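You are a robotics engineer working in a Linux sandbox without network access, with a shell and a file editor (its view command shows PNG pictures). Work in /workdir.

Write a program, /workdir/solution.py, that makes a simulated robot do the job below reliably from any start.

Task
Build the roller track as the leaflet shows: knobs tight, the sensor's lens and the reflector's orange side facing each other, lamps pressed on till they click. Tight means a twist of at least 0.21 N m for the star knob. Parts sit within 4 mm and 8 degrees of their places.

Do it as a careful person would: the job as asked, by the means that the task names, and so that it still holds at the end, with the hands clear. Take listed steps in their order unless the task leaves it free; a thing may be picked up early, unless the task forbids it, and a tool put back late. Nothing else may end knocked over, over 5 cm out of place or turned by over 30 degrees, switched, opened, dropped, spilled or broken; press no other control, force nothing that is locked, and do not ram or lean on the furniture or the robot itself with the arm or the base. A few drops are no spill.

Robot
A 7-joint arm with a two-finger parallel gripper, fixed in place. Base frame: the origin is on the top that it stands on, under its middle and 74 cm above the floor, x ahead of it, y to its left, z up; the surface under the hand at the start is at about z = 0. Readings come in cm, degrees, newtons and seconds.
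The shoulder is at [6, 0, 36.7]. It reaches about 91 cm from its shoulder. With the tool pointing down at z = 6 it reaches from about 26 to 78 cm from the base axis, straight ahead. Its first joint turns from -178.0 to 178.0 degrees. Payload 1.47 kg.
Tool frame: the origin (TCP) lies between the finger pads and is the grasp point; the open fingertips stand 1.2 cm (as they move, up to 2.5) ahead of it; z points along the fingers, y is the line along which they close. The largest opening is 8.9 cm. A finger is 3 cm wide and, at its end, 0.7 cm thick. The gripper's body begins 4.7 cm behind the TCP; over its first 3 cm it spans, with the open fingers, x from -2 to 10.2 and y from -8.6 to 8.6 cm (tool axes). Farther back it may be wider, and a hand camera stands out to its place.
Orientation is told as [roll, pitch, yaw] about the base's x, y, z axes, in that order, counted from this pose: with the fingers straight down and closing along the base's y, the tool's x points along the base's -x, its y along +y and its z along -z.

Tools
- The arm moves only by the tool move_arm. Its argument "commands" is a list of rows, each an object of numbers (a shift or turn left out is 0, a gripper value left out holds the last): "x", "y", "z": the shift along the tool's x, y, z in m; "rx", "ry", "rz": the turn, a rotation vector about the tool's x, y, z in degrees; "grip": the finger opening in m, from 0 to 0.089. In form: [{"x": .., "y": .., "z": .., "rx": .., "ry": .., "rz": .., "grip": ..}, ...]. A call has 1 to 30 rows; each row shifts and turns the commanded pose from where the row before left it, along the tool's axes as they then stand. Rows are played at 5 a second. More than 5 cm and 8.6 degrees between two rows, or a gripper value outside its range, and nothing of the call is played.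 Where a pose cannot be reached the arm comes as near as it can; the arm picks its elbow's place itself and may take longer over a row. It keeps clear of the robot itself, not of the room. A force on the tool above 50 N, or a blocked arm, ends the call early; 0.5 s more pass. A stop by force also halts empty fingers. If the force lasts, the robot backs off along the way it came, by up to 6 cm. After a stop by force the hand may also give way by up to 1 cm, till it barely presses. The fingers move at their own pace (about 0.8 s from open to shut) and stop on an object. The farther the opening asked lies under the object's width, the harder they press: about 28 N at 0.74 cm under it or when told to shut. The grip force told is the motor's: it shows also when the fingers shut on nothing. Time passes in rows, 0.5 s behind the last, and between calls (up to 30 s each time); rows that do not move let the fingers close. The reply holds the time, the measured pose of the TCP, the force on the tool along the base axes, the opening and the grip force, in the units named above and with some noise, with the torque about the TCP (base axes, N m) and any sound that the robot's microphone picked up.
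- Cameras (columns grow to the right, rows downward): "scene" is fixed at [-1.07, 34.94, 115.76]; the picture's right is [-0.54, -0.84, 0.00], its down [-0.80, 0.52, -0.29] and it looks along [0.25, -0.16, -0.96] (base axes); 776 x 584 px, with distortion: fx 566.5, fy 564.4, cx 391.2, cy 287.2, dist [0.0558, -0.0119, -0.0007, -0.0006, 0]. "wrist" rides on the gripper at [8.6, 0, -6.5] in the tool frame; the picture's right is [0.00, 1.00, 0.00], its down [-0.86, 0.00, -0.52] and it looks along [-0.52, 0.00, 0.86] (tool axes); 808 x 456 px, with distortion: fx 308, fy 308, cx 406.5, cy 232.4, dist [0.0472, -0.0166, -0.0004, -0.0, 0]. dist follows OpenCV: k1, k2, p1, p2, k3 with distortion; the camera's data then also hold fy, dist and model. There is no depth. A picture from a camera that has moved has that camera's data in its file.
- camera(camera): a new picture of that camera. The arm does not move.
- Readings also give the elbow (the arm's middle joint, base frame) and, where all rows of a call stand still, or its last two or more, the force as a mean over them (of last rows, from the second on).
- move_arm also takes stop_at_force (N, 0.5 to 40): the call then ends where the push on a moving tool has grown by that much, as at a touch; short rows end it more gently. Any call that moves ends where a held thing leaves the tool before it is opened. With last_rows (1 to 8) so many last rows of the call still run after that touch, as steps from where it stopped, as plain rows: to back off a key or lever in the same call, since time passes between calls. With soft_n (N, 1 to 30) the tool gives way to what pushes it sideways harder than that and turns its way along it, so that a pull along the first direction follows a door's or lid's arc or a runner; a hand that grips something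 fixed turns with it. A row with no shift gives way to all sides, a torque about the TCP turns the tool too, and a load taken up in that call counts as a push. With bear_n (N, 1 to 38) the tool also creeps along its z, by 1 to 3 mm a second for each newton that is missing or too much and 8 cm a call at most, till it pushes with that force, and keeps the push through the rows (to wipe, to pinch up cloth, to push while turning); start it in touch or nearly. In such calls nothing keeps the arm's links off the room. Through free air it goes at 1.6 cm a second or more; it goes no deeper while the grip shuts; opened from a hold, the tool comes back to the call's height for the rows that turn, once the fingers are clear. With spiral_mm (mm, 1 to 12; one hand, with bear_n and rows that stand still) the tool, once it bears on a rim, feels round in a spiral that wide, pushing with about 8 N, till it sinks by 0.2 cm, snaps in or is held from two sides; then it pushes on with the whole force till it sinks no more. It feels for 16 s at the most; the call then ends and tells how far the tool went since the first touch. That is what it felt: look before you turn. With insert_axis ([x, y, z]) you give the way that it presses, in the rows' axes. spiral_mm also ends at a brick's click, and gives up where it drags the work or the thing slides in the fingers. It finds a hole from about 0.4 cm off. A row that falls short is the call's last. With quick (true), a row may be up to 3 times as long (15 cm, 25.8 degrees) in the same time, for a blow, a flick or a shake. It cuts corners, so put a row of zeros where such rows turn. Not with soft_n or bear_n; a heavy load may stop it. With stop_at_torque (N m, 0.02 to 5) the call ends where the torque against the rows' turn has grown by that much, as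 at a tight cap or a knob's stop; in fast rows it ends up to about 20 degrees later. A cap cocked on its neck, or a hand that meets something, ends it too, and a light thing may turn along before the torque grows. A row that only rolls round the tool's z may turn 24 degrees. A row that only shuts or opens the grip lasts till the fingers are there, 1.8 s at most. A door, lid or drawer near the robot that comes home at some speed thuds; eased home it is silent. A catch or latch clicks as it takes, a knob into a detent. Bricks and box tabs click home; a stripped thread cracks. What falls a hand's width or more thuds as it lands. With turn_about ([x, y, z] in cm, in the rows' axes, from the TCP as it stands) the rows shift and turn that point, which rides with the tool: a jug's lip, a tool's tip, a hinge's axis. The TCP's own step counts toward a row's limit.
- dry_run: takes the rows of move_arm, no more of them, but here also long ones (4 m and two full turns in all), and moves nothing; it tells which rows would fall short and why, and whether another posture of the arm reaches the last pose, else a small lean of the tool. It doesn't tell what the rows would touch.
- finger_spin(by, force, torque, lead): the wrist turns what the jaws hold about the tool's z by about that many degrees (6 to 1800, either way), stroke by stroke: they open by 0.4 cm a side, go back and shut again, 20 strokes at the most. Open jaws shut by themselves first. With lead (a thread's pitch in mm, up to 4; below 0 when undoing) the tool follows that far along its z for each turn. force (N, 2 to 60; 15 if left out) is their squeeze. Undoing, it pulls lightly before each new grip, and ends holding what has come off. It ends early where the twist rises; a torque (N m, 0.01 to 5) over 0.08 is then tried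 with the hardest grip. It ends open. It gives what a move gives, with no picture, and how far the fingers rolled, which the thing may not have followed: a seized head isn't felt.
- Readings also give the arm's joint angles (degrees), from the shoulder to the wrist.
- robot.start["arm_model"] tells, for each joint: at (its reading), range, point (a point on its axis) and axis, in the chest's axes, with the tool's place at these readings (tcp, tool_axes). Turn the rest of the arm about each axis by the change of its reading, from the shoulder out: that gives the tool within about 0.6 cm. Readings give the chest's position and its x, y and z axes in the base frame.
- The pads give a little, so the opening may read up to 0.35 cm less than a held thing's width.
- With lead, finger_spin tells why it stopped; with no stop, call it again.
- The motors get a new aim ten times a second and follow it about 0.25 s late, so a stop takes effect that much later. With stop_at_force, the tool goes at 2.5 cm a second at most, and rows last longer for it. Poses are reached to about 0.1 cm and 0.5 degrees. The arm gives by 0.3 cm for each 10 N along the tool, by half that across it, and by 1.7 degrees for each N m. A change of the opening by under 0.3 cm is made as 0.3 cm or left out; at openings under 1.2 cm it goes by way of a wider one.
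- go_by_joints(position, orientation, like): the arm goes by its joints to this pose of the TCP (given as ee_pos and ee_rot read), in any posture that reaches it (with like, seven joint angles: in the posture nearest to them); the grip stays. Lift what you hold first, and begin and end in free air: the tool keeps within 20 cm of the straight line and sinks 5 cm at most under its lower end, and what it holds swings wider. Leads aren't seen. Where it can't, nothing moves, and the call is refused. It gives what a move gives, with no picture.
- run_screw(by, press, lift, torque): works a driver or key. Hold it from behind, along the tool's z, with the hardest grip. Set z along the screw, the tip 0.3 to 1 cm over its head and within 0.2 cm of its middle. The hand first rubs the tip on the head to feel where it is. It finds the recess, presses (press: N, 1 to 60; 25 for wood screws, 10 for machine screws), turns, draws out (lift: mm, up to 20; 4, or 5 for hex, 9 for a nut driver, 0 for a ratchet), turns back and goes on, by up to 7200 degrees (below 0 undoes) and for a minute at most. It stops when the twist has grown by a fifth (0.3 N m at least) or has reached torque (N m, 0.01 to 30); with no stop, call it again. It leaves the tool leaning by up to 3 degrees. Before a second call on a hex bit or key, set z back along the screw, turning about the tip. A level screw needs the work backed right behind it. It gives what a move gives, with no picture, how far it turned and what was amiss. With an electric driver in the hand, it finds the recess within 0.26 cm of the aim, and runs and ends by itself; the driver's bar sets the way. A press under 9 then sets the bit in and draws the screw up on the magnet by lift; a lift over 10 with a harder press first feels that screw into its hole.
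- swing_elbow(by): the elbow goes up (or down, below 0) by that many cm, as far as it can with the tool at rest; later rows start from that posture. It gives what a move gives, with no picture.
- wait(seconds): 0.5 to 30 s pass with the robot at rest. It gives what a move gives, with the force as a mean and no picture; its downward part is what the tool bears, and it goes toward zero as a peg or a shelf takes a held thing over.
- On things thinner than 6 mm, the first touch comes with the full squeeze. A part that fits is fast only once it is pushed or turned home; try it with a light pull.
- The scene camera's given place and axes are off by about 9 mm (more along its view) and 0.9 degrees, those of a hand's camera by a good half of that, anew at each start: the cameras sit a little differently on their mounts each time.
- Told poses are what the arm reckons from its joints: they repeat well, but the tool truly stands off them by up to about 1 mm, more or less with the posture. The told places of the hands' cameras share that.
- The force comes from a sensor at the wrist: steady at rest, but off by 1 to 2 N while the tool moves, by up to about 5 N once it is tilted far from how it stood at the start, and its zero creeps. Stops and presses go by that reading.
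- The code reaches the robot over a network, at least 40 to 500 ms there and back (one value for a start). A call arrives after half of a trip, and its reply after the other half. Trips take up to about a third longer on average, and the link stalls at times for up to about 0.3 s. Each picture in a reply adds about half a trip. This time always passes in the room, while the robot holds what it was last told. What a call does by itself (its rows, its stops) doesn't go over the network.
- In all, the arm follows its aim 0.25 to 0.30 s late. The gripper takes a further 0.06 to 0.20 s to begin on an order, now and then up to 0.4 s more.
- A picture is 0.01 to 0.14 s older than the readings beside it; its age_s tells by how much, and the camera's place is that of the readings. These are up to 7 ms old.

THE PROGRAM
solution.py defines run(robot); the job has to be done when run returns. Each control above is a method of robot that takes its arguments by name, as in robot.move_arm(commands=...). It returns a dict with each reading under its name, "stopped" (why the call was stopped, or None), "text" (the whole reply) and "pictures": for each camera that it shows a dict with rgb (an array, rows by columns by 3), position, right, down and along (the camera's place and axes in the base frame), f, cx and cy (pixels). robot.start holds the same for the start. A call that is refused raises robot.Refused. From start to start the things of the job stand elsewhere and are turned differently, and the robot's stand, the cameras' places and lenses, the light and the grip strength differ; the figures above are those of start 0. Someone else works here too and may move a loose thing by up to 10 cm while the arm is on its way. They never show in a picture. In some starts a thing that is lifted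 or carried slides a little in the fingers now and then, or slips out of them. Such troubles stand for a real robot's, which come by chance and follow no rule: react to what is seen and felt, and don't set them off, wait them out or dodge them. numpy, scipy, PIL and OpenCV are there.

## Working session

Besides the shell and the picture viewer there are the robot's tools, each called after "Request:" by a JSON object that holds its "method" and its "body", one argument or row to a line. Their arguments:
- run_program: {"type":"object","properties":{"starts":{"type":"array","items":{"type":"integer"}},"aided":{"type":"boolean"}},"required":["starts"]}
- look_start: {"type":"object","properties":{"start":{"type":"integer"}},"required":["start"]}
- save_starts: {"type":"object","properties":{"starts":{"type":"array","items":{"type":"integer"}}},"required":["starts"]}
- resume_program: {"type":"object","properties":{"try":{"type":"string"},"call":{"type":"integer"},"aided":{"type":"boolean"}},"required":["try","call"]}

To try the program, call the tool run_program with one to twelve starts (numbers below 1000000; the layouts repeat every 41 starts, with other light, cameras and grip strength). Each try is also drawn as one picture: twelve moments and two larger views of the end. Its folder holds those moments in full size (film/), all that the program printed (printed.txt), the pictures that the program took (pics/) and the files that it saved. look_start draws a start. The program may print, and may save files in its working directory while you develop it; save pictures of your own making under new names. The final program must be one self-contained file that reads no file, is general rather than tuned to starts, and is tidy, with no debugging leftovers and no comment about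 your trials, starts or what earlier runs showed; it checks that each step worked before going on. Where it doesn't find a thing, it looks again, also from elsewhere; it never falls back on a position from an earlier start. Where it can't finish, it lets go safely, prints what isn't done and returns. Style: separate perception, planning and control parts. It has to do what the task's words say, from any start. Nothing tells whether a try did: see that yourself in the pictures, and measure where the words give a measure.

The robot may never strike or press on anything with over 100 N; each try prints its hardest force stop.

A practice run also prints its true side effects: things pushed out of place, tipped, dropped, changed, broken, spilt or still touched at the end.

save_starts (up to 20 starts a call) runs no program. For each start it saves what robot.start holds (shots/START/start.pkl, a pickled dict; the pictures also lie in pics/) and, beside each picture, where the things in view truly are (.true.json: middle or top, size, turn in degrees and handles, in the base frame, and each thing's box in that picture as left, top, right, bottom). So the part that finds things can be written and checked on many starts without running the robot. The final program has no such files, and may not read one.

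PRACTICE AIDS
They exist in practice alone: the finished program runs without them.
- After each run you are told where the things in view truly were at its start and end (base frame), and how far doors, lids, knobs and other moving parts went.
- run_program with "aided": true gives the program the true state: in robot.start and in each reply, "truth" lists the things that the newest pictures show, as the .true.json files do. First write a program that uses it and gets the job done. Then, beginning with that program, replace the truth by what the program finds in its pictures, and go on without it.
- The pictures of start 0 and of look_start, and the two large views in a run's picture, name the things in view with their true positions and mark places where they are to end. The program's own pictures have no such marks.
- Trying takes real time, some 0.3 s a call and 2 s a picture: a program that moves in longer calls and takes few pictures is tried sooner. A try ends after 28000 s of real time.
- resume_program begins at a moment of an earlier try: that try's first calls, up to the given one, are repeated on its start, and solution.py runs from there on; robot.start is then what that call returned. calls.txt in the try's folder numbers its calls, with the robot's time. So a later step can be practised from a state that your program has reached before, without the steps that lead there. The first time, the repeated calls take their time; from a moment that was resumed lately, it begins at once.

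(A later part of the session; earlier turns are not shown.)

```bash
cd /workdir && cmp solution.py final_042.py && echo same && wc -l solution.py src/*.py && ls runs | tail -20
```

```text
same
  2758 solution.py
    17 src/a_head.py
   256 src/b_geometry.py
   210 src/c_shapes.py
   296 src/d_vision.py
   413 src/e_finding.py
   226 src/f_scene.py
   164 src/g_kinematics.py
   193 src/h_routes.py
   428 src/i_grips.py
    96 src/k_arm.py
   459 src/m_job.py
  5516 total
038_start144
039_start127
040_start127
041_start127
042_start168
042_start30
042_start31
042_start32
042_start33
042_start34
042_start35
042_start36
042_start37
042_start38
042_start39
042_start40
043_start71
043_start73
043_start75
043_start78
```

```bash
cd /workdir && cat v/lg.sh; W=170 bash v/lg.sh 043_start73 "." | tail -60
```

```text
# usage: lg.sh run_start [from-pattern] ; compact log
f=/workdir/runs/$1/log.txt
awk -v p="${2:-start}" '$0~p{f=1} f' $f | grep -v "held score\|  frame \|stop_at_force': 7" | sed 's/stopped in row/row/; s/the force on the tool changed by as much as was asked; the commanded[a-z ]*//' | cut -c1-${W:-200}
   695 #305    search 16 views cpu 13.82 [] MISSING ['steel roller']
   695 #305    search 12 views cpu 8.34 [('steel roller', [-0.1, 8.5, 0.9], -0.04, 0.4)]  []
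   695 #305   look_again ['steel roller'] [-0.12  8.49  0.88]
   733 #316    search 16 views cpu 14.69 [] MISSING ['steel roller']
   733 #316    search 12 views cpu 7.24 [('steel roller', [-6.2, -8.7, 4.0], -0.0, 0.38)]  []
   733 #316   look_again ['steel roller'] [-6.21 -8.72  4.05]
   771 #328    search 16 views cpu 15.32 [('steel roller', [-1.1, 5.7, 1.3], 0.0, 0.4)]  []
   771 #328   look_again ['steel roller'] [-1.1   5.73  1.25]
   803 #340    search 16 views cpu 13.98 [('steel roller', [0.6, 10.7, 2.4], -0.0, 0.33)]  []
   803 #340    search 12 views cpu 0.35 []  []
   803 #340  ADVANCE roller 5
   803 #340   planned True cpu 9.37
   803 #340   MOVE steel roller at [28.9 30.8  1.2] -> roller 5 lean 2,2 cost 0.3,0.0,0.8 op 4.3,3.2 ways 2
   840 #344    refit approach steel roller score 0.64 moved [0.1 0.3] err [-0.01  0.03  0.04]
   846 #346    grasped w 2.43
   868 #357    lowered, above 0.02
   874 #360    refit as_left steel roller score 0.75 moved [0.06 0.3 ] err [-0.01  0.11 -0.01]
   874 #360  ADVANCE roller 6
   874 #360   planned False cpu 40.41
   874 #360  SURVEY
   934 #387    search 12 views cpu 1.83 [('guide rail', [-5.4, -26.4, 1.2], 1.0, 0.72), ('guide rail', [9.2, -33.0, 1.2], 1.0, 0.72), ('brake roller', [-5.9, 34.1, 2.4], 
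   934 #387    search 12 views cpu 0.34 []  []
   934 #387  ADVANCE roller 6
   934 #387   planned False cpu 19.99
   934 #387  SURVEY
  1007 #419    search 12 views cpu 5.22 [('guide rail', [-5.4, -26.4, 1.2], 1.0, 0.83), ('guide rail', [9.2, -33.0, 1.2], 1.0, 0.93), ('brake roller', [-5.9, 34.1, 2.4], 
  1007 #419    search 12 views cpu 0.46 []  []
  1007 #419  ADVANCE roller 6
  1007 #419   planned False cpu 22.94
  1007 #419  SURVEY
  1074 #448    search 12 views cpu 4.83 [('guide rail', [-5.4, -26.4, 1.2], 1.0, 0.6), ('guide rail', [9.2, -33.0, 1.2], 1.0, 0.68), ('brake roller', [-5.9, 34.1, 2.4], 0
  1074 #448    search 12 views cpu 0.42 []  []
  1074 #448  ADVANCE roller 6
  1074 #448   MOVE SHOVE top=True steel roller at [0.1 1.7 4. ] by [ 2. -0.  0.] lean 0 cost 2.0
  1114 #454    refit approach steel roller score 0.11 moved [0.04 0.2 ] err [ 0.1  -2.25 -1.25]
  1114 #454  SETBACK the steel roller is not where it was  [('steel roller', array([0.1, 1.7, 4. ]))]
  1114 #454   look_again ['steel roller'] [0.1  1.71 4.05]
  1126 #463    search 4 views cpu 12.0 [('steel roller', [0.1, 10.6, 3.0], -0.03, 0.36)]  []
  1126 #463    search 4 views cpu 6.2 [('steel roller', [0.1, 10.5, 3.1], -0.03, 0.36)]  []
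  1126 #463  ADVANCE roller 6
  1126 #463   planned False cpu 12.88
  1126 #463  SURVEY
  1184 #490    search 12 views cpu 6.86 [('guide rail', [-5.4, -26.4, 1.2], 1.0, 0.78), ('guide rail', [9.2, -33.0, 1.2], 1.0, 0.88), ('brake roller', [-6.0, 34.1, 2.4], 
  1184 #490   look_again ['end stop'] [18.39 33.49  4.3 ]
  1220 #506    search 17 views cpu 1.28 [('end stop', [18.4, 33.4, 4.3], 1.0, 0.85)]  []
  1220 #506    search 12 views cpu 0.42 []  []
  1220 #506  ADVANCE roller 6
  1220 #506   planned False cpu 12.36
  1220 #506  SURVEY
  1279 #533    search 12 views cpu 2.22 [('guide rail', [-5.4, -26.4, 1.2], 1.0, 0.7), ('guide rail', [9.2, -33.0, 1.2], 1.0, 0.72), ('brake roller', [-5.9, 34.1, 2.4], 0
  1279 #533    search 12 views cpu 0.43 []  []
  1279 #533  SURVEY
  1332 #565    search 12 views cpu 4.33 [('guide rail', [-5.4, -26.4, 1.2], 1.0, 0.84), ('guide rail', [9.2, -33.0, 1.2], 1.0, 0.93), ('brake roller', [-6.0, 34.1, 2.4], 
  1332 #565    search 12 views cpu 0.4 []  []
  1332 #565  ADVANCE roller 6
  1332 #565   planned False cpu 22.86
  1332 #565  SURVEY
  1399 #594    search 12 views cpu 4.84 [('guide rail', [-5.4, -26.4, 1.2], 1.0, 0.63), ('guide rail', [9.2, -33.0, 1.2], 1.0, 0.67), ('brake roller', [-5.9, 34.1, 2.4], 
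  1399 #594    search 12 views cpu 0.43 []  []
  1417 #598  END frame [32.54  9.03  0.  ] 0.03
```

```bash
cd /workdir && W=260 bash v/lg.sh 043_start73 "." | head -110; cat runs/043_start73/printed.txt | tail; ls runs/043_start73
```

```text
     0 #0    start
    50 #39     search 16 views cpu 29.4 [('guide rail', [-5.3, -26.4, 1.2], 1.0, 0.82), ('guide rail', [9.3, -33.0, 1.2], 1.0, 0.8), ('brake roller', [-6.0, 34.0, 2.4], 0.0, 0.7), ('brake roller', [6.6, 33.7, 2.4], 0.0, 0.74), ('end stop', [18.4, 33.5, 4.3], 1
    50 #39    look_again ['steel roller'] [-10.    33.77   4.6 ]
    98 #52     search 21 views cpu 13.31 [] MISSING ['steel roller']
    98 #52     search 16 views cpu 11.94 [('steel roller', [-6.7, 8.5, 3.1], -0.0, 0.36)]  []
    98 #52    look_again ['steel roller'] [-6.65  8.52  3.14]
   140 #64     search 20 views cpu 16.34 [] MISSING ['steel roller']
   140 #64     search 16 views cpu 12.19 [('steel roller', [-0.0, 32.3, 6.7], 0.0, 0.35)]  []
   140 #64    look_again ['steel roller'] [-0.03 32.25  6.66]
   187 #77     search 21 views cpu 13.68 [] MISSING ['steel roller']
   187 #77     search 16 views cpu 10.71 [('steel roller', [-6.0, -5.4, 4.1], -0.0, 0.32)]  []
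   187 #77    look_again ['steel roller'] [-6.03 -5.4   4.05]
   230 #89     search 20 views cpu 10.99 [] MISSING ['steel roller']
   230 #89     search 16 views cpu 10.82 [] MISSING ['steel roller']
   230 #89   SURVEY
   288 #118    search 12 views cpu 4.71 [('guide rail', [-5.4, -26.4, 1.2], 1.0, 0.62), ('guide rail', [9.2, -33.0, 1.2], 1.0, 0.68), ('brake roller', [-6.0, 34.1, 2.4], 0.0, 0.74), ('brake roller', [6.6, 33.8, 2.4], -0.0, 0.68), ('end stop', [18.4, 33.5, 4.3]
   288 #118    search 12 views cpu 0.35 []  []
   288 #118  ADVANCE roller 1
   288 #118   MOVE green lamp at [ -0.7 -20.    2. ] -> [-24. -51.  -0.] lean 0,0 cost 0.0,0.3,0.0 op 4.5,5.5 ways 2
   306 #122    refit approach green lamp score 0.92 moved [0.06 0.43] 
   313 #124    grasped w 3.69
   331 #135    lowered, above 0.02
   337 #138    refit as_left green lamp score 0.87 moved [0.18 0.36] 
   337 #138  ADVANCE roller 1
   337 #138   planned True cpu 5.99
   337 #138   MOVE steel roller at [-1.8 34.   2.4] -> roller 1 lean 2,2 cost 0.3,3.4,0.1 op 3.2,4.3 ways 2
   353 #144    refit approach steel roller score 0.79 moved [0.05 0.51] err [ 0.04  0.09 -0.01]
   360 #146    grasped w 2.49
   378 #155    lowered, above 0.15
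   384 #158    refit as_left steel roller score 0.8 moved [0.01 0.33] err [ 0.02 -0.02 -0.  ]
   384 #158  ADVANCE roller 2
   384 #158   MOVE steel roller at [ 2.4 33.9  2.4] -> roller 2 lean 10,2 cost 0.3,1.3,0.5 op 3.2,3.2 ways 2
   388 #161    refit approach steel roller score 0.58 moved [0.07 0.35] err [-0.04  0.06 -0.01]
   394 #163    grasped w 2.49
   412 #172    lowered, above -0.01
   417 #175    refit as_left steel roller score 0.72 moved [0.02 0.28] err [-0.05  0.07 -0.01]
   417 #175  ADVANCE roller 3
   417 #175   MOVE steel roller at [-10.2  34.2   2.4] -> roller 3 lean 10,2 cost 0.3,1.3,0.6 op 3.2,3.2 ways 2
   422 #178    refit approach steel roller score 0.6 moved [0.05 0.33] err [-0.01  0.12 -0.01]
   429 #180    grasped w 2.49
   449 #190    lowered, above -0.02
   454 #193    refit as_left steel roller score 0.76 moved [0.06 0.28] err [ 0.01  0.03 -0.01]
   454 #193  ADVANCE roller 4
   454 #193   MOVE steel roller at [10.8 33.7  2.4] -> roller 4 lean 6,2 cost 0.3,2.0,0.7 op 3.2,3.2 ways 2
   460 #196    refit approach steel roller score 0.76 moved [0.09 0.61] err [ 0.05  0.06 -0.01]
   467 #198    grasped w 2.49
   487 #208    lowered, above 0.01
   492 #211    refit as_left steel roller score 0.75 moved [0.06 0.24] err [-0.01  0.05 -0.01]
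   492 #211  ADVANCE roller 5
   492 #211   MOVE steel roller at [-22.1  31.    1.2] -> roller 5 lean 2,2 cost 0.3,0.1,0.8 op 4.3,3.2 ways 2
   499 #215    refit approach steel roller score 0.58 moved [0.01 0.03] err [-0.03  0.09  0.05]
   506 #217    grasped w 2.43
   512 #219        go_by_joints {} [-10.89  25.39  14.5 ] w 0.0 F [-0.4, -0.3, -0.6] the held thing left the tool; the commanded pose is now the measured one [] [] 
   512 #219  SETBACK the steel roller slipped out of the fingers  []
   513 #220   look_again ['steel roller'] [-10.89  25.39   2.  ]
   515 #221        move_arm {} [-10.89  25.41  14.41] w 8.87 F [-0.4, -0.3, -0.6] None ['heard: thud, thud'] [] 
   526 #229    search 4 views cpu 9.76 [] MISSING ['steel roller']
   526 #229    search 4 views cpu 5.82 [] MISSING ['steel roller']
   526 #229  SURVEY
   571 #255    search 12 views cpu 7.03 [('guide rail', [-5.4, -26.4, 1.2], 1.0, 0.78), ('guide rail', [9.2, -33.0, 1.2], 1.0, 0.87), ('brake roller', [-5.9, 34.1, 2.4], 0.0, 0.82), ('brake roller', [6.6, 33.8, 2.4], 0.0, 0.84), ('end stop', [18.4, 33.5, 4.3],
   571 #255   look_again ['end stop'] [18.4  33.48  4.3 ]
   606 #271    search 17 views cpu 1.2 [('end stop', [18.4, 33.4, 4.3], 1.0, 0.88)]  []
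   606 #271   look_again ['steel roller'] [ 0.62 10.84  4.05]
   624 #283    search 16 views cpu 15.08 [] MISSING ['steel roller']
   624 #283    search 12 views cpu 3.83 [('steel roller', [-1.5, 2.9, 1.0], -0.01, 0.46)]  []
   624 #283   look_again ['steel roller'] [-1.52  2.88  0.95]
   656 #293    search 16 views cpu 14.69 [] MISSING ['steel roller']
   656 #293    search 12 views cpu 7.17 [('steel roller', [-0.5, 16.8, 1.5], 0.0, 0.4)]  []
   656 #293   look_again ['steel roller'] [-0.49 16.82  1.55]
   695 #305    search 16 views cpu 13.82 [] MISSING ['steel roller']
   695 #305    search 12 views cpu 8.34 [('steel roller', [-0.1, 8.5, 0.9], -0.04, 0.4)]  []
   695 #305   look_again ['steel roller'] [-0.12  8.49  0.88]
   733 #316    search 16 views cpu 14.69 [] MISSING ['steel roller']
   733 #316    search 12 views cpu 7.24 [('steel roller', [-6.2, -8.7, 4.0], -0.0, 0.38)]  []
   733 #316   look_again ['steel roller'] [-6.21 -8.72  4.05]
   771 #328    search 16 views cpu 15.32 [('steel roller', [-1.1, 5.7, 1.3], 0.0, 0.4)]  []
   771 #328   look_again ['steel roller'] [-1.1   5.73  1.25]
   803 #340    search 16 views cpu 13.98 [('steel roller', [0.6, 10.7, 2.4], -0.0, 0.33)]  []
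   803 #340    search 12 views cpu 0.35 []  []
   803 #340  ADVANCE roller 5
   803 #340   planned True cpu 9.37
   803 #340   MOVE steel roller at [28.9 30.8  1.2] -> roller 5 lean 2,2 cost 0.3,0.0,0.8 op 4.3,3.2 ways 2
   840 #344    refit approach steel roller score 0.64 moved [0.1 0.3] err [-0.01  0.03  0.04]
   846 #346    grasped w 2.43
   868 #357    lowered, above 0.02
   874 #360    refit as_left steel roller score 0.75 moved [0.06 0.3 ] err [-0.01  0.11 -0.01]
   874 #360  ADVANCE roller 6
   874 #360   planned False cpu 40.41
   874 #360  SURVEY
   934 #387    search 12 views cpu 1.83 [('guide rail', [-5.4, -26.4, 1.2], 1.0, 0.72), ('guide rail', [9.2, -33.0, 1.2], 1.0, 0.72), ('brake roller', [-5.9, 34.1, 2.4], -0.0, 0.83), ('brake roller', [6.6, 33.8, 2.4], 0.0, 0.83), ('end stop', [18.4, 33.5, 4.3]
   934 #387    search 12 views cpu 0.34 []  []
   934 #387  ADVANCE roller 6
   934 #387   planned False cpu 19.99
   934 #387  SURVEY
  1007 #419    search 12 views cpu 5.22 [('guide rail', [-5.4, -26.4, 1.2], 1.0, 0.83), ('guide rail', [9.2, -33.0, 1.2], 1.0, 0.93), ('brake roller', [-5.9, 34.1, 2.4], -0.0, 0.83), ('brake roller', [6.6, 33.7, 2.4], 0.0, 0.84), ('end stop', [18.4, 33.5, 4.3]
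  1007 #419    search 12 views cpu 0.46 []  []
  1007 #419  ADVANCE roller 6
  1007 #419   planned False cpu 22.94
  1007 #419  SURVEY
  1074 #448    search 12 views cpu 4.83 [('guide rail', [-5.4, -26.4, 1.2], 1.0, 0.6), ('guide rail', [9.2, -33.0, 1.2], 1.0, 0.68), ('brake roller', [-5.9, 34.1, 2.4], 0.0, 0.83), ('brake roller', [6.6, 33.8, 2.4], -0.0, 0.83), ('end stop', [18.4, 33.5, 4.3],
  1074 #448    search 12 views cpu 0.42 []  []
  1074 #448  ADVANCE roller 6
  1074 #448   MOVE SHOVE top=True steel roller at [0.1 1.7 4. ] by [ 2. -0.  0.] lean 0 cost 2.0
  1114 #454    refit approach steel roller score 0.11 moved [0.04 0.2 ] err [ 0.1  -2.25 -1.25]
  1114 #454  SETBACK the steel roller is not where it was  [('steel roller', array([0.1, 1.7, 4. ]))]
  1114 #454   look_again ['steel roller'] [0.1  1.71 4.05]
  1126 #463    search 4 views cpu 12.0 [('steel roller', [0.1, 10.6, 3.0], -0.03, 0.36)]  []
  1126 #463    search 4 views cpu 6.2 [('steel roller', [0.1, 10.5, 3.1], -0.03, 0.36)]  []
  1126 #463  ADVANCE roller 6
  1126 #463   planned False cpu 12.88
Looking again: the steel roller slipped out of the fingers.
Looking again: the steel roller is not where it was.
Not done: roller 6, roller 7, roller 8, end stop, far guide rail, near guide rail, star knob 1, star knob 2, star knob 3, star knob 4, reflector, sensor, green lamp, red lamp.
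calls.txt
film
film.png
log.txt
pics
printed.txt
solution.py
state
```

```bash
cd /workdir && cat src/m_job.py
```

```text
# ======================================================================================
# Control: looking, taking, fitting
# ======================================================================================

UNSEEN = union([box((-45, 45), (-70, 70), (0, 14), PLAIN), box((24, 60), (-90, 90), (0, 28), PLAIN), WALL])


class Worker:
    """Carries out looks and moves, and checks each of them."""

    def __init__(self, robot):
        self.arm = Arm(robot)
        self.scene = self.planner = None
        self.held = self.grip = None
        self.way_out = []
        self.fixed = set()

    def travel(self, goal, obstacles=None):
        """Goes to a posture with whatever the hand holds; if there is no way from here, by the open room above."""
        room = Room(self.scene.obstacles(self.held) if obstacles is None else obstacles)
        load = apply(inverse(self.grip.tool), self.held.kind.points[::3]) if self.held else NO_POINTS
        if not self.take_route(goal, room, load):
            self.unwind(room, load)
            if not self.take_route(goal, room, load):
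                raise Setback('the arm did not get through')

    def take_route(self, goal, room, load):
        """Goes to a posture on a free route, and on another if the arm will not follow; tells whether it arrived."""
        arm, shunned = self.arm, []
        for attempt in range(4):
            corners = room.route(arm.joints, goal, arm.opening, load, shunned)
            if corners is None:
                break
            bend = (2.5 if self.held else 6.0) / (1 + attempt)
            stops = [stop for a, b in zip([arm.joints] + corners, corners) for stop in hops(a, b, bend)]
            missed = next((stop for stop in stops if not self.hop(stop, room, load)), None)
            if missed is None:
                return True
            shunned.append((arm.joints + missed) / 2)
        return False

    def unwind(self, room, load):
        """Frees the arm of a cramped posture: by rows up and out into the open, then into an easy posture there."""
        arm = self.arm
        for tool in room.way_into_the_open(arm.aim, arm.opening, load):
            arm.follow([tool], 2.0, stop_at_force=12)
            self.check_hold()
        joints = posture(arm.tool)[0]
        if joints is not None and arm.tool[2, 3] > OPEN_HEIGHT - 5:
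            arm.jump(arm.tool, joints)
            self.check_hold()

    def travel_to(self, station, joints):
        """Goes to where the work at a station begins; a station that is not reached is shunned from then on."""
        try:
            self.travel(joints)
        except Setback:
            if not self.has_lost_hold():
                self.planner.failures.append(station.tool)
            raise

    def hop(self, joints, room, load):
        """Goes to a posture by the joints, else by rows if these stay in free room; tells whether it arrived."""
        arm, tool = self.arm, tool_at(joints)
        arrived = arm.jump(tool, joints)
        self.check_hold()
        passed = None if arrived or (apart(arm.tool, tool)[1] > 25 and not self.held) else slide(arm.joints, [tool])
        alike = passed is not None and np.abs(passed[-1] - joints).max() < 45
        if alike and room.leeway(passed, arm.opening, load)[0].min() > 1:
            arrived = arm.follow([tool], 2.0, stop_at_force=15)
            self.check_hold()
        return arrived

    def has_lost_hold(self):
        return self.held and self.arm.opening < 0.5 * self.grip.width

    def check_hold(self):
        if self.has_lost_hold():
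            raise Setback(f'the {self.held.kind.name} slipped out of the fingers')

    def views_from(self, postures_, obstacles=None):
        views = []
        self.arm.grip(WIDE)
        for joints in postures_:
            with contextlib.suppress(Setback):
                self.travel(joints, obstacles)
                views.append(self.arm.look())
        if 2 * len(views) <= len(postures_):
            raise Setback('the camera did not get to where it can see')
        return views

    def survey_views(self, frame, turn=0):
        return self.views_from(survey_postures(frame, turn), UNSEEN.at(frame) + PEDESTAL)

    def views_of(self, spot, turn=0):
        room = Room(self.scene.obstacles())
        views = self.views_from(viewing_postures(spot, self.arm.seat, room, self.arm.joints, turn))
        for view in views:
            self.scene.register(view, spot)
        return views

    def get_bearings(self, start_pictures):
        """Finds the frame, learns how the hand's camera sits, and takes stock of the bench."""
        overhead = View(start_pictures['scene'], Camera())
        overhead.camera.balance([overhead.rgb])
        frame, score = spot_frame([overhead])
        frame = frame if score > 0.2 else flat_pose(35, 0, 0)
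        for attempt in range(4):
            views = self.survey_views(frame, 7 * attempt)
            self.arm.camera.balance([view.rgb for view in views])
            rough, (frame, _) = frame, spot_frame(views)
            if apart(rough, frame)[1] < 15:
                views += self.views_from(calibration_postures(frame), UNSEEN.at(frame) + PEDESTAL)
                frame, score = calibrate(frame, views, self.arm.camera)
                if score > 0.5:
                    self.scene = Scene(frame)
                    self.planner = Planner(self.scene)
                    return self.take_stock(views)
        raise Setback('the frame was not found')

    def take_stock(self, views):
        """Finds the furniture and all loose parts anew; looks closer at those that are in doubt."""
        scene = self.scene
        scene.find_furniture(views)
        scene.search(views, scene.loose())
        for _ in range(12):
            part = next((part for part in scene.loose() if not part.verified), None)
            if part is None:
                break
            self.look_again([part], part.middle(), older=views)
            if scene.missing(part.kind):
                scene.blanks.append((part.kind, part.middle()))
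                scene.search(views, [])

    def look_again(self, parts, spot, older=(), turn=0):
        """Looks about a spot from several sides, to find some parts anew and any that were knocked out of the track."""
        scene, views = self.scene, self.views_of(spot, turn)
        if older:
            scene.search(views + older, parts, spot)
        elif scene.find_anew(parts, views, spot):
            scene.find_anew(scene.displaced(views), views, spot)

    def withdraw(self):
        """Leads the hand out of a tight place on the way that was planned for that."""
        way, self.way_out = self.way_out, []
        if way:
            self.arm.follow(way, 0.8, stop_at_force=20 if self.held else 10)

    def approach(self, move):
        """Brings the open fingers about a part, checking by sight on the way; gives the correction to the plan."""
        arm, scene, part = self.arm, self.scene, move.part
        arm.grip(move.pick.opening)
        self.travel_to(move.pick, move.pick.empty_joints)
        planned, view = part.pose, arm.look()
        scene.prepare([view])
        part.pose, score = scene.refitted(part, view)
        far, turn = apart(planned @ pose(part.kind.middle), part.pose @ pose(part.kind.middle))
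        strays = scene.strays(view, part)
        faint, moved = score < 0.35, far > 0.6 or turn > 8
        if (faint and moved) or ((faint or moved) and not part.trusted):
            part.pose = planned
            strays += [] if part.trusted else [part]
        scene.doubts += [(stray.kind, stray.middle()) for stray in strays]
        if strays:
            raise Setback(f'the {strays[0].kind.name} is not where it was', strays)
        correction = part.pose @ inverse(planned)
        way = [correction @ tool for tool in move.pick.empty]
        self.way_out = way[1:]
        if not arm.follow(way[::-1], 0.6, stop_at_force=10):
            self.planner.failures.append(move.pick.tool)
            raise Setback(f'the fingers did not get to the {part.kind.name}', [part])
        return correction

    def grasp(self, move):
        arm, part, grip = self.arm, move.part, when_lifted(move.grip)
        correction = self.approach(move)
        if grip.width == BY_EDGES:
            grip = self.reach_round(correction @ move.pick.place, grip)
        arm.grip(0)
        if not grip.width - max(0.2, 0.15 * grip.width) < arm.opening < move.grip.width + 0.3:
            self.planner.failures.append(move.pick.tool)
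            arm.grip(move.pick.opening)
            part.verified = False
            raise Setback(f'the fingers did not close on the {part.kind.name}', [part])
        self.held, self.grip, arm.clicks = part, grip, 0
        return correction

    def reach_round(self, place, grip):
        """Lowers the fingertips beside the edges of a flat plate as far as they go; gives the grip that this makes."""
        arm = self.arm
        arm.grip(grip.width + 0.6)
        arm.follow([shifted(arm.aim, -0.8 * Z)], 0.15, stop_at_force=6)
        return grip._replace(tool=inverse(place) @ arm.tool)

    def take(self, move):
        """Grasps and lifts a part. Fingers that shut on a lying plate bear down, and the arm springs back as they rise."""
        arm, correction = self.arm, self.grasp(move)
        way = [correction @ tool for tool in move.pick.loaded[1:]]
        arm.follow(way, 0.6, stop_at_force=25 if move.grip.width in (BY_EDGES, ASLANT) else 15)
        self.check_hold()
        if arm.stopped or apart(arm.tool, way[-1])[0] > 2:
            self.planner.failures.append(move.pick.tool)
            arm.follow([correction @ move.pick.tool], 0.3, stop_at_force=8)
            self.let_go(move.pick.opening)
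            raise Setback(f'the {move.part.kind.name} is caught', [move.part])
        self.way_out = []

    def shove(self, move):
        """Pushes or drags a part along the bench with the shut fingers, and finds it anew."""
        arm, part, correction = self.arm, move.part, self.approach(move)
        start, end, *way_out = (correction @ tool for tool in move.pick.loaded)
        if move.on_top:
            arm.push(DRAG_PUSH)
        limits = dict(bear_n=DRAG_PUSH, soft_n=12) if move.on_top else dict(stop_at_force=9)
        arm.follow([shifted(arm.aim, end[:3, 3] - start[:3, 3])], 0.3, **limits)
        self.way_out = [shifted(tool, arm.aim[:3, 3] - end[:3, 3]) for tool in way_out]
        self.withdraw()
        before, part.pose = part.middle(), correction @ move.place
        self.look_again([part], part.middle())
        if any(length(other.middle() - before) < 1 for other in self.scene.loose(part.kind)):
            self.planner.failures += [move.pick.tool] * 3

    def let_go(self, opening):
        part, self.held = self.held, None
        part.pose, part.trusted = self.arm.tool @ inverse(self.grip.tool), False
        self.arm.grip(opening)

    def sight(self):
        """Looks at the part in the fingers and corrects the grip; gives the view."""
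        view = self.arm.look()
        tool, score = self.scene.held_pose(self.held, self.grip, view)
        if score > 0.2:
            point = apply(tool @ inverse(self.grip.tool), self.grip.point)
            self.grip = self.grip._replace(tool=tool, point=point)
        return view

    def line_up(self, move):
        """Brings the held part just over its place, correcting by sight; gives the tool's pose for that place."""
        arm, scene, step, frame = self.arm, self.scene, move.step, self.scene.frame
        for height in (HOVER - 3, (step.entry if step else 0) + 1.0, None):
            view = self.sight()
            if step:
                held = self.held.kind.shape.at(arm.tool @ inverse(self.grip.tool))
                frame = scene.frame_in(view, move.drop.place[:3, 3], frame, held)
            place = frame @ inverse(scene.frame) @ move.drop.place
            tool = place @ self.grip.tool
            there = arm.follow([shifted(tool, Z * (height or (step.entry if step else 0) + 0.8))], 0.6, stop_at_force=10)
            self.check_hold()
            if not there:
                self.planner.failures.append(move.drop.tool)
                raise Setback(f'the {self.held.kind.name} did not get to its place', spot=place[:3, 3])
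        return tool

    def lower(self, tool):
        """Lowers the held part till it bears; gives how far it then is above its place."""
        self.arm.follow([shifted(tool, -0.5 * Z)], 0.15, stop_at_force=7)
        self.check_hold()
        return self.arm.tool[2, 3] - tool[2, 3]

    def insert(self, tool, spiral, entry=0.0):
        """Lowers the held part into a slot or onto a peg, feeling for the way if it catches; tells whether it went in."""
        slack = 0.4 * entry if entry > 1.5 else 0.33
        if self.lower(tool) > slack:
            self.arm.feel(spiral)
            self.check_hold()
        return self.arm.tool[2, 3] - tool[2, 3] < slack

    def fix(self, step, tool):
        """Puts the held part aside, or lays, screws or clicks it into its place; tells whether it got there."""
        if step is None:
            return self.insert(tool, 4, 2.2) if self.grip.width == BY_FACES else self.lower(tool) < 0.6
        if step.fixing == 'laid':
            return self.insert(tool, 4, step.entry)
        if step.fixing == 'clicked':
            return self.insert(tool, 3) and self.click(step)
        if self.lower(tool) > step.entry + 0.8:
            return False
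        if self.arm.screw(KNOB_TORQUE, KNOB_LEAD):
            self.fixed.add(step)
        else:
            self.planner.failures.append(tool)
        return True

    def click(self, step):
        """Presses the held lamp home and listens for it. One that stays silent is eased off and pressed harder."""
        arm = self.arm
        for force in LAMP_PUSHES:
            arm.push(force)
            self.check_hold()
            if arm.clicks > 0:
                self.fixed.add(step)
                return True
            arm.push(2)
            arm.follow([shifted(arm.aim, 0.45 * Z)], 0.15)
        return False

    def deliver(self, move):
        """Carries the held part to the bench or into the track, lets go and checks by sight."""
        arm, step = self.arm, move.step
        self.travel_to(move.drop, move.drop.loaded_joints)
        for _ in range(3):
            self.way_out = move.drop.loaded[-1:]
            if self.fix(step, self.line_up(move)):
                return self.leave(move)
            self.way_out = [shifted(arm.aim, Z * (move.drop.loaded[-1][2, 3] - arm.aim[2, 3]))]
            self.withdraw()
            self.check_hold()
        self.planner.failures.append(move.drop.tool)
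        raise Setback(f'the {move.part.kind.name} does not go in', spot=move.drop.place[:3, 3])

    def leave(self, move):
        arm, scene, part, step = self.arm, self.scene, move.part, move.step
        self.let_go(move.drop.opening)
        self.way_out = [arm.aim @ inverse(move.drop.tool) @ tool for tool in move.drop.empty[1:]]
        self.withdraw()
        if step and step.fixing == 'clicked' and arm.clicks < 1:
            self.fixed.discard(step)
        part.pose, view = move.drop.place, arm.look()
        scene.register(view, part.middle(), part.solid())
        scene.prepare([view])
        part.pose, score = scene.as_left(part, view)
        aslant = part.kind is RAIL and abs(part.pose[2, 2]) < 0.95
        if score < 0.3 or aslant or (step and not self.is_done(step, part)):
            raise Setback(f'the {part.kind.name} does not sit as it should', [part])
        part.score, part.step, part.clear, part.handled = max(score, SURE), step, True, True

    def is_done(self, step, part):
        return sits(step, part.pose, self.scene.frame) and (step.fixing == 'laid' or step in self.fixed)

    def set_down(self):
        """Gets rid of the held part: on the bare bench if it can be, else gently where the hand is."""
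        part = self.held
        move = self.planner.set_down(part, self.grip)
        if move:
            with contextlib.suppress(Setback):
                return self.deliver(move)
        if self.held:
            start = self.arm.aim
            self.arm.follow([shifted(start, -start[2, 3] * Z)], 0.3, stop_at_force=7)
            self.let_go(self.grip.width + 1.5)
            self.way_out = [shifted(self.arm.aim, HOVER * Z)]
        self.withdraw()
        raise Setback(f'the {part.kind.name} was left where the hand was', [part])


# ======================================================================================
# The job
# ======================================================================================

UNWORKABLE = (ArithmeticError, LookupError, ValueError, cv2.error)


class Job:
    """Works through the leaflet; after a setback it looks again and goes on from what it sees."""

    def __init__(self, robot):
        self.worker = Worker(robot)
        self.start_pictures = robot.start['pictures']
        self.surveys = 0

    def open_steps(self):
        return [step for step in STEPS if not (self.worker.scene and self.worker.scene.fitted(step))]

    def survey(self):
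        worker, self.surveys = self.worker, self.surveys + 1
        views = worker.survey_views(worker.scene.frame, (9, -6, 4, -10)[self.surveys % 4])
        worker.take_stock(views)
        worker.scene.search(views, [], None, tumbled_guesses)

    def advance(self, step):
        """Makes one move toward a step."""
        worker, scene, planner = self.worker, self.worker.scene, self.worker.planner
        for part in scene.loose(step.kind):
            far, turn = misfit(step, part.pose, scene.frame)
            if worker.is_done(step, part):
                part.step = step
                return
            move = step.fixing != 'laid' and far < step.entry + 0.3 and turn < 10 and planner.regrip(part, step)
            if move:
                worker.grasp(move)
                worker.fix(step, worker.arm.aim)
                return worker.leave(move._replace(drop=move.drop._replace(place=scene.frame @ step.place)))
        move = planner.clearing_move(step) or planner.next_move(step)
        if move is None:
            return self.survey()
        if isinstance(move, Shove):
            return worker.shove(move)
        if move.step and not move.part.front_known:
            move.part.front_known = True
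            return worker.look_again([move.part], move.part.middle(), turn=40)
        worker.take(move)
        worker.deliver(move)

    def recover(self, setback):
        worker, doubtful, spot = self.worker, setback.doubtful, setback.spot
        if worker.has_lost_hold():
            doubtful, spot = [worker.held], worker.arm.tool[:3, 3] * (1, 1, 0) + 2 * Z
            worker.let_go(worker.grip.width + 1.5)
            worker.scene.parts.remove(doubtful[0])
        worker.withdraw()
        if worker.held:
            worker.set_down()
        if spot is not None:
            worker.look_again(doubtful, spot)
            if any(worker.scene.missing(part.kind) for part in doubtful):
                self.survey()

    def attempt(self, action, *arguments):
        """Runs an action, and recovers from it and from the recovery if need be."""
        for _ in range(4):
            try:
                return action(*arguments)
            except (Setback, *UNWORKABLE) as trouble:
                setback = trouble if isinstance(trouble, Setback) else Setback(f'a pose could not be worked out ({trouble})')
                print(f'Looking again: {setback}.')
                action, arguments = self.recover, (setback,)

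    def build(self):
        self.worker.get_bearings(self.start_pictures)
        if any(map(self.worker.scene.missing, KINDS)):
            self.attempt(self.survey)
        tries = collections.Counter()
        while self.open_steps() and self.surveys < 8:
            step = self.open_steps()[0]
            tries[step] += 1
            if tries[step] > 20:
                break
            if tries[step] % 7 == 0:
                self.attempt(self.survey)
            self.attempt(self.advance, step)
            if not self.open_steps():
                self.attempt(self.worker.look_again, [], apply(self.worker.scene.frame, (0, 0, 6)))
            elif step.kind is END_STOP and self.worker.scene.fitted(step):
                self.attempt(self.worker.look_again, [], self.worker.scene.fitted(step).middle())

    def finish(self):
        """Leaves the hand empty and clear of the work, and tells what is not done."""
        worker = self.worker
        with contextlib.suppress(Setback):
            worker.withdraw()
            if worker.held:
                worker.set_down()
        if worker.scene:
            with contextlib.suppress(Setback):
                worker.travel(calibration_postures(shifted(worker.scene.frame, 8 * Z))[1])
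        left = self.open_steps()
        print('Not done: ' + ', '.join(step.name for step in left) + '.' if left else 'The roller track is built.')


def run(robot):
    job = Job(robot)
    try:
        job.build()
    except (Setback, robot.Refused, *UNWORKABLE) as trouble:
        print(f'Stopped: {trouble}.')
    finally:
        job.finish()
```

```bash
cd /workdir && cat src/f_scene.py src/k_arm.py
```

```text
# ======================================================================================
# Perception: what is known to be where
# ======================================================================================

RESTING, PERCHED = stiffness_of((1, 1, 0.06), (1, 1, 10)), stiffness_of((0.5, 0.5, 0.6), 3)


class Part:
    def __init__(self, kind, place, score):
        self.kind, self.pose, self.score = kind, place, score
        self.step = None
        self.front_known = kind.mark is None
        self.verified = self.trusted = self.clear = self.handled = False

    def solid(self):
        return self.kind.shape.at(self.pose)

    def middle(self):
        return apply(self.pose, self.kind.middle)


def facing(kind, place, views, former=None):
    """The pose turned about the stem so that the mark is where the views show it, else as it was; and whether that is known."""
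    front = (kind.paints == kind.mark) & (kind.normals[:, 0] > 0.9)
    options = [place @ turned(2, turn) for turn in range(0, 360, 90 if kind is SENSOR else 180)]
    votes = np.zeros(len(options))
    for (i, option), view in itertools.product(enumerate(options), views):
        points = apply(option, kind.points[front])
        weight, marked = view.testimony(points, kind.mark)
        plain = view.likeness(kind.shape.paint[1], view.project(points))
        votes[i] += np.mean(weight * ramp(unit(view.eye - points) @ option[:3, 0], 0.1, 0.5) * (0.65 * marked - 0.35 * plain))
    second, first = np.sort(votes)[-2:]
    if first - second < 0.15 and former is not None:
        return min(options, key=lambda option: apart(option, former)[1]), True
    return options[votes.argmax()], first - second > 0.15


def misfit(step, place, frame):
    """How far (cm, degrees) a part's pose is from its place in the track."""
    kind, goal = step.kind, frame @ step.place
    far = length(apply(place, kind.middle) - apply(goal, kind.middle))
    if kind.round:
        turn = angle_between(place[:3, 2], goal[:3, 2])
        return far, min(turn, 180 - turn) if kind.bar else turn
    return far, min(apart(place, goal @ turn)[1] for turn in kind.alike)


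def sits(step, place, frame):
    far, turn = misfit(step, place, frame)
    return far < 0.35 and turn < 6


def near_or_far(fits):
    """Of a fit close to what was expected and one that looked farther: the first, unless the second is plainly better."""
    near, far = fits
    return near if near[1] > far[1] - 0.05 else far


def recorded(records, kind, place, reach):
    """How many of some records, each a kind and a spot, are about a part with this pose."""
    return sum(other is kind and length(spot - apply(place, kind.middle)) < reach for other, spot in records)


class Scene:
    """The frame, the furniture and the parts, as the pictures have shown them.

    Blanks record where a closer look found nothing. Doubts record where one view did not bear a part out;
    a part that is then found there again is trusted.
    """

    def __init__(self, frame):
        self.frame = frame
        self.backdrop = self.furniture = FRAME.at(frame) + PEDESTAL
        self.rack = None
        self.parts = []
        self.blanks, self.doubts = [], []

    def solid(self, *without):
        return union([self.furniture] + [part.solid() for part in self.parts if part not in without])

    def obstacles(self, *without):
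        return self.solid(*without) + WALL.at(self.frame)

    def loose(self, kind=None):
        return [part for part in self.parts if part.step is None and kind in (None, part.kind)]

    def fitted(self, step):
        return next((part for part in self.parts if part.step is step), None)

    def missing(self, kind):
        return kind.count - sum(part.kind is kind for part in self.parts)

    def prepare(self, views, *without):
        fitted = [part.solid() for part in self.parts if part.step and part not in without]
        for view in views:
            view.learn_backdrop(union([self.backdrop] + fitted))

    def find_furniture(self, views):
        self.backdrop = union([FRAME.at(self.frame), PEDESTAL, LEAFLET.at(find_leaflet(self.frame, views))])
        self.prepare(views)
        plot = Plot(self.frame, *(BENCH - 2))
        wood = plot.evidence(views, WOOD, 1.0)
        laden = ndimage.grey_closing(np.maximum(wood, plot.evidence(views, ORANGE, 1.8)), 9)
        rack = find_holder(RACK, 18, 9.45, laden, plot, views, self.backdrop, END_STOP)
        if self.rack is not None and apart(rack, self.rack)[0] < 3:
            rack = fit(RACK, self.rack, nearest_views(views, rack[:3, 3], 4), self.backdrop, FLAT, (12, 8, 5, 3, 2), gap=6.0)[0]
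        self.rack = rack
        wood *= RACK.at(self.rack).distance(plot.points(0.5)) > 2
        board = find_holder(BOARD, 15, 5.5, wood, plot, views, self.backdrop)
        self.furniture = union([self.backdrop, RACK.at(self.rack), BOARD.at(board)])

    def search(self, views, forgotten, spot=None, guesses=resting_guesses):
        """Drops some parts, then looks for all that are missing: closely about a spot, or on the whole bench."""
        self.parts = [part for part in self.parts if part not in forgotten]
        self.prepare(views)
        plot = Plot(self.frame, *(BENCH - 2)) if spot is None else Plot(pose(spot * (1, 1, 0)), 30, 30)
        closely = spot is not None or guesses is tumbled_guesses

        def former(kind, place):
            middle = apply(place, kind.middle)
            return [old for old in forgotten if old.kind is kind and length(old.middle() - middle) < 0.6]

        def merit(kind, place, score, known):
            """What a find is worth. One at a spot that was found blank needs strong evidence, unless it keeps coming up."""
            blanks, familiar = recorded(self.blanks, kind, place, 3), any(old.verified for old in former(kind, place))
            if closely:
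                score = min(score, DOUBTFUL + 1.6 * (novelty(kind, place, views, known) - 0.04))
            least = DOUBTFUL if blanks > 1 or familiar else SURE if blanks else 0.42 if closely else DOUBTFUL
            return score * (score > least)

        for kind in filter(self.missing, KINDS):
            hints = [part.pose for part in forgotten if part.kind is kind] + rack_places(kind, self.rack)
            hints += [self.frame @ step.place for step in STEPS if step.kind is kind]
            for place, score in find_parts(kind, self.missing(kind), plot, views, self.solid(), hints, guesses, merit):
                part = Part(kind, place, score)
                if not part.front_known:
                    self.make_out(part, views, next((old.pose for old in former(kind, place) if old.front_known), None))
                close = spot is not None and length(part.middle() - spot) < 15
                plain = kind.mark is None or (part.front_known and part.pose[2, 2] > 0.99)
                part.verified = close or (plain and part.score > SURE)
                part.trusted = recorded(self.doubts, kind, part.pose, 0.4) > 0
                self.parts.append(part)

    def find_anew(self, parts, views, spot):
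        """Looks for some parts about a spot, at rest or else tumbled anyhow; tells whether they were found."""
        former = list(self.parts)
        if parts:
            self.search(views, parts, spot)
        unsure = [part for part in self.parts if part not in former and part.score < SURE]
        if unsure or any(self.missing(part.kind) for part in parts):
            self.search(views, unsure, spot, tumbled_guesses)
        return not any(self.missing(part.kind) for part in parts)

    def displaced(self, views):
        """The fitted parts that close and clear views do not show in their places; a tight knob stays where it is."""
        found = []
        for part in (part for part in self.parts if part.step and part.step.fixing != 'screwed'):
            good = [view for view in views if length(view.eye - part.middle()) < 31 and self.exposure(part, view) > 0.65]
            if len(good) > 2:
                self.prepare(good, part)
                if part.kind.mark is not None:
                    part.pose = facing(part.kind, part.pose, good, part.pose)[0]
                (_, there), (place, nearby) = (judged(part.kind, part.pose, good, self.solid(part), stiffness, (4, 3, 2))
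                                               for stiffness in (stiffness_of(0.05, 0.3), loose(part.kind, part.pose)))
                moved = there < 0.6 * nearby and not sits(part.step, place, self.frame)
                if nearby < 0.28 or moved or not sits(part.step, part.pose, self.frame):
                    found.append(part)
        return found

    def make_out(self, part, views, former):
        """Settles which way a newly found part faces."""
        place, part.front_known = facing(part.kind, part.pose, views, former)
        part.pose = judged(part.kind, place, nearest_views(views, part.middle(), 5), self.solid(part), RESTING, (3, 2, 2))[0]

    def exposure(self, part, view):
        """The share of a part's near side that a view can show."""
        points = apply(part.pose, part.kind.points)
        points = points[((view.eye - points) * (part.kind.normals @ part.pose[:3, :3].T)).sum(1) > 0][::2]
        depth = (self.solid(part) + view.fingers()).cast(view.eye, unit(points - view.eye))[0]
        return np.mean(view.shows(view.project(points)) & (depth > length(points - view.eye) - 0.3))

    def refitted(self, part, view):
        """A resting part's pose and score by one close view."""
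        return near_or_far(judged(part.kind, part.pose, [view], self.solid(part), RESTING, reaches)
                           for reaches in ((4, 3, 2, 2), (12, 8, 5, 3, 2, 2)))

    def as_left(self, part, view):
        """The pose and score of a part that was just let go; a rail may have stayed perched on a stud."""
        resting = self.refitted(part, view)
        if part.kind is not RAIL:
            return resting
        return near_or_far((resting, judged(RAIL, resting[0], [view], self.solid(part), PERCHED, (8, 5, 3, 2, 2))))

    def strays(self, view, target):
        """The loose parts about a target that a view does not show where they were."""
        near = [part for part in self.loose() if part is not target and not part.trusted
                and part.solid().distance(target.middle()[None], 20)[0] < 16 and self.exposure(part, view) > 0.6]
        return [part for part in near if self.refitted(part, view)[1] < 0.2]

    def held_pose(self, part, grip, view):
        """Where a view shows the part in the fingers: the tool's pose in the part's axes, and a score.

        The end stop is seen edge on: only its slide along its length is measured, and a swing if that is plain to see.
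        """
        start, axes = view.tool @ inverse(grip.tool), view.tool[:3, :3]
        shift, turn, swing = ((0.6, 0.01, 0.01), 0.2, 0.4) if part.kind is END_STOP else ((0.6, 0.04, 0.4), 0.7, 8)
        place, score = near_or_far(
            fit(part.kind.shape, start, [view], self.solid(part), stiffness_of(shift, (turn, about_y, turn), axes), reaches,
                4.0, grip.point) for about_y, reaches in ((swing, (5, 3, 2, 2)), (8, (28, 18, 12, 8, 5, 3, 2, 2))))
        return inverse(place) @ view.tool, score

    def frame_in(self, view, spot, start, *hiding):
        """The frame's pose as a view has it about a spot. It differs from the known one by the arm's own error."""
        others = union([PEDESTAL, *hiding] + [part.solid() for part in self.parts if part.step])
        stiffness, hub = stiffness_of((0.2, 0.2, 0.08), (0.1, 0.1, 0.15)), apply(inverse(self.frame), spot)
        place, score = near_or_far(fit(FRAME, start, [view], others, stiffness, reaches, 4.0, hub)
                                   for reaches in ((5, 3, 2, 2), (12, 8, 5, 3, 2, 2)))
        return place if score > 0.2 else start

    def register(self, view, spot, *hiding):
        """Takes the arm's own error out of a view of a spot near the frame."""
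        if (np.abs(apply(inverse(self.frame), spot)[:2]) < (22, 30)).all():
            view.slack = difference(view.pose, self.frame @ inverse(self.frame_in(view, spot, self.frame, *hiding)) @ view.pose)
            view.update()


# ======================================================================================
# Control: the arm, its fingers and its camera
# ======================================================================================

class Setback(Exception):
    """Something did not go as planned; the job looks again at a spot or the parts in doubt, and goes on from there."""

    def __init__(self, what, doubtful=(), spot=None):
        super().__init__(what)
        self.doubtful, self.spot = list(doubtful), doubtful[0].middle() if doubtful else spot


class Arm:
    def __init__(self, robot):
        self.robot = robot
        self.camera = Camera()
        self.clicks = 0
        self.take(robot.start)
        self.seat = inverse(self.tool) @ View(self.picture(), self.camera).told

    def take(self, reply, aim=None):
        """Keeps a reply's readings. Rows count from the commanded pose, which aim keeps track of; a pop undoes a click."""
        self.reply = reply
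        self.tool = pose(reply['ee_pos'], Rotation.from_euler('xyz', reply['ee_rot'], degrees=True).as_matrix() @ DOWN)
        self.joints = np.array(reply['joint angles'], float)
        self.force = np.array(reply['wrist_force'], float)
        self.opening = reply['width']
        self.stopped = reply['stopped']
        sounds = ' '.join(re.findall(r'heard:.*', reply['text']))
        self.clicks += len(re.findall('snap|click', sounds)) - sounds.count('pop')
        far, turn = (np.inf, np.inf) if aim is None or self.stopped else apart(aim, self.tool)
        self.aim = nudged(aim, 0.4 * difference(aim, self.tool)) if far < 0.3 and turn < 1.2 else self.tool

    def rows(self, poses):
        rows = []
        for before, after in zip([self.aim] + poses, poses):
            step = inverse(before) @ after
            values = np.r_[step[:3, 3] / 100, Rotation.from_matrix(step[:3, :3]).as_rotvec(degrees=True)]
            rows.append(dict(zip(('x', 'y', 'z', 'rx', 'ry', 'rz'), values.tolist())))
        return rows

    def follow(self, path, pace=4.5, **options):
        """Moves straight from pose to pose, pace cm a row at most; tells whether it arrived."""
        poses = []
        for before, after in zip([self.aim] + path, path):
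            poses += between(before, after, pace, 8.0)
        for first in range(0, len(poses), 30):
            batch = poses[first:first + 30]
            far, turn = apart(self.aim, batch[0])
            if far > 4.95 or turn > 8.5:
                return False
            self.take(self.robot.move_arm(commands=self.rows(batch), **options), batch[-1])
            if self.stopped:
                return False
        far, turn = apart(self.tool, path[-1])
        return far < 0.5 and turn < 2.5

    def jump(self, tool, joints):
        """Goes by the joints to a pose; tells whether it arrived."""
        angles = Rotation.from_matrix(tool[:3, :3] @ DOWN).as_euler('xyz', degrees=True)
        try:
            self.take(self.robot.go_by_joints(position=tool[:3, 3].tolist(), orientation=angles.tolist(),
                                              like=joints.tolist()), tool)
        except self.robot.Refused:
            return False
        return not self.stopped and apart(self.tool, tool)[0] < 1.0

    def grip(self, opening):
        self.take(self.robot.move_arm(commands=[{'grip': float(np.clip(opening, 0, WIDE)) / 100}]), self.aim)

    def picture(self):
        return self.robot.camera(camera='wrist')['pictures']['wrist']

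    def look(self):
        view = View(self.picture(), self.camera, opening=self.opening)
        view.tool = view.told @ inverse(self.seat)
        return view

    def feel(self, spiral):
        """Bears down lightly and feels round for the way in."""
        down = (-self.aim[2, :3]).tolist()
        self.take(self.robot.move_arm(commands=[{}, {}], bear_n=10, spiral_mm=spiral, insert_axis=down))

    def push(self, force):
        """Pushes along the fingers with a force, giving way to the sides."""
        self.take(self.robot.move_arm(commands=[{}] * 10, bear_n=force, soft_n=3))

    def screw(self, torque, lead):
        """Turns what the fingers hold till something stops it; tells whether that was the torque."""
        for _ in range(4):
            self.take(self.robot.finger_spin(by=1080, force=20, torque=torque, lead=lead))
            if self.stopped:
                break
        return 'rose to the torque' in self.reply['text']
```

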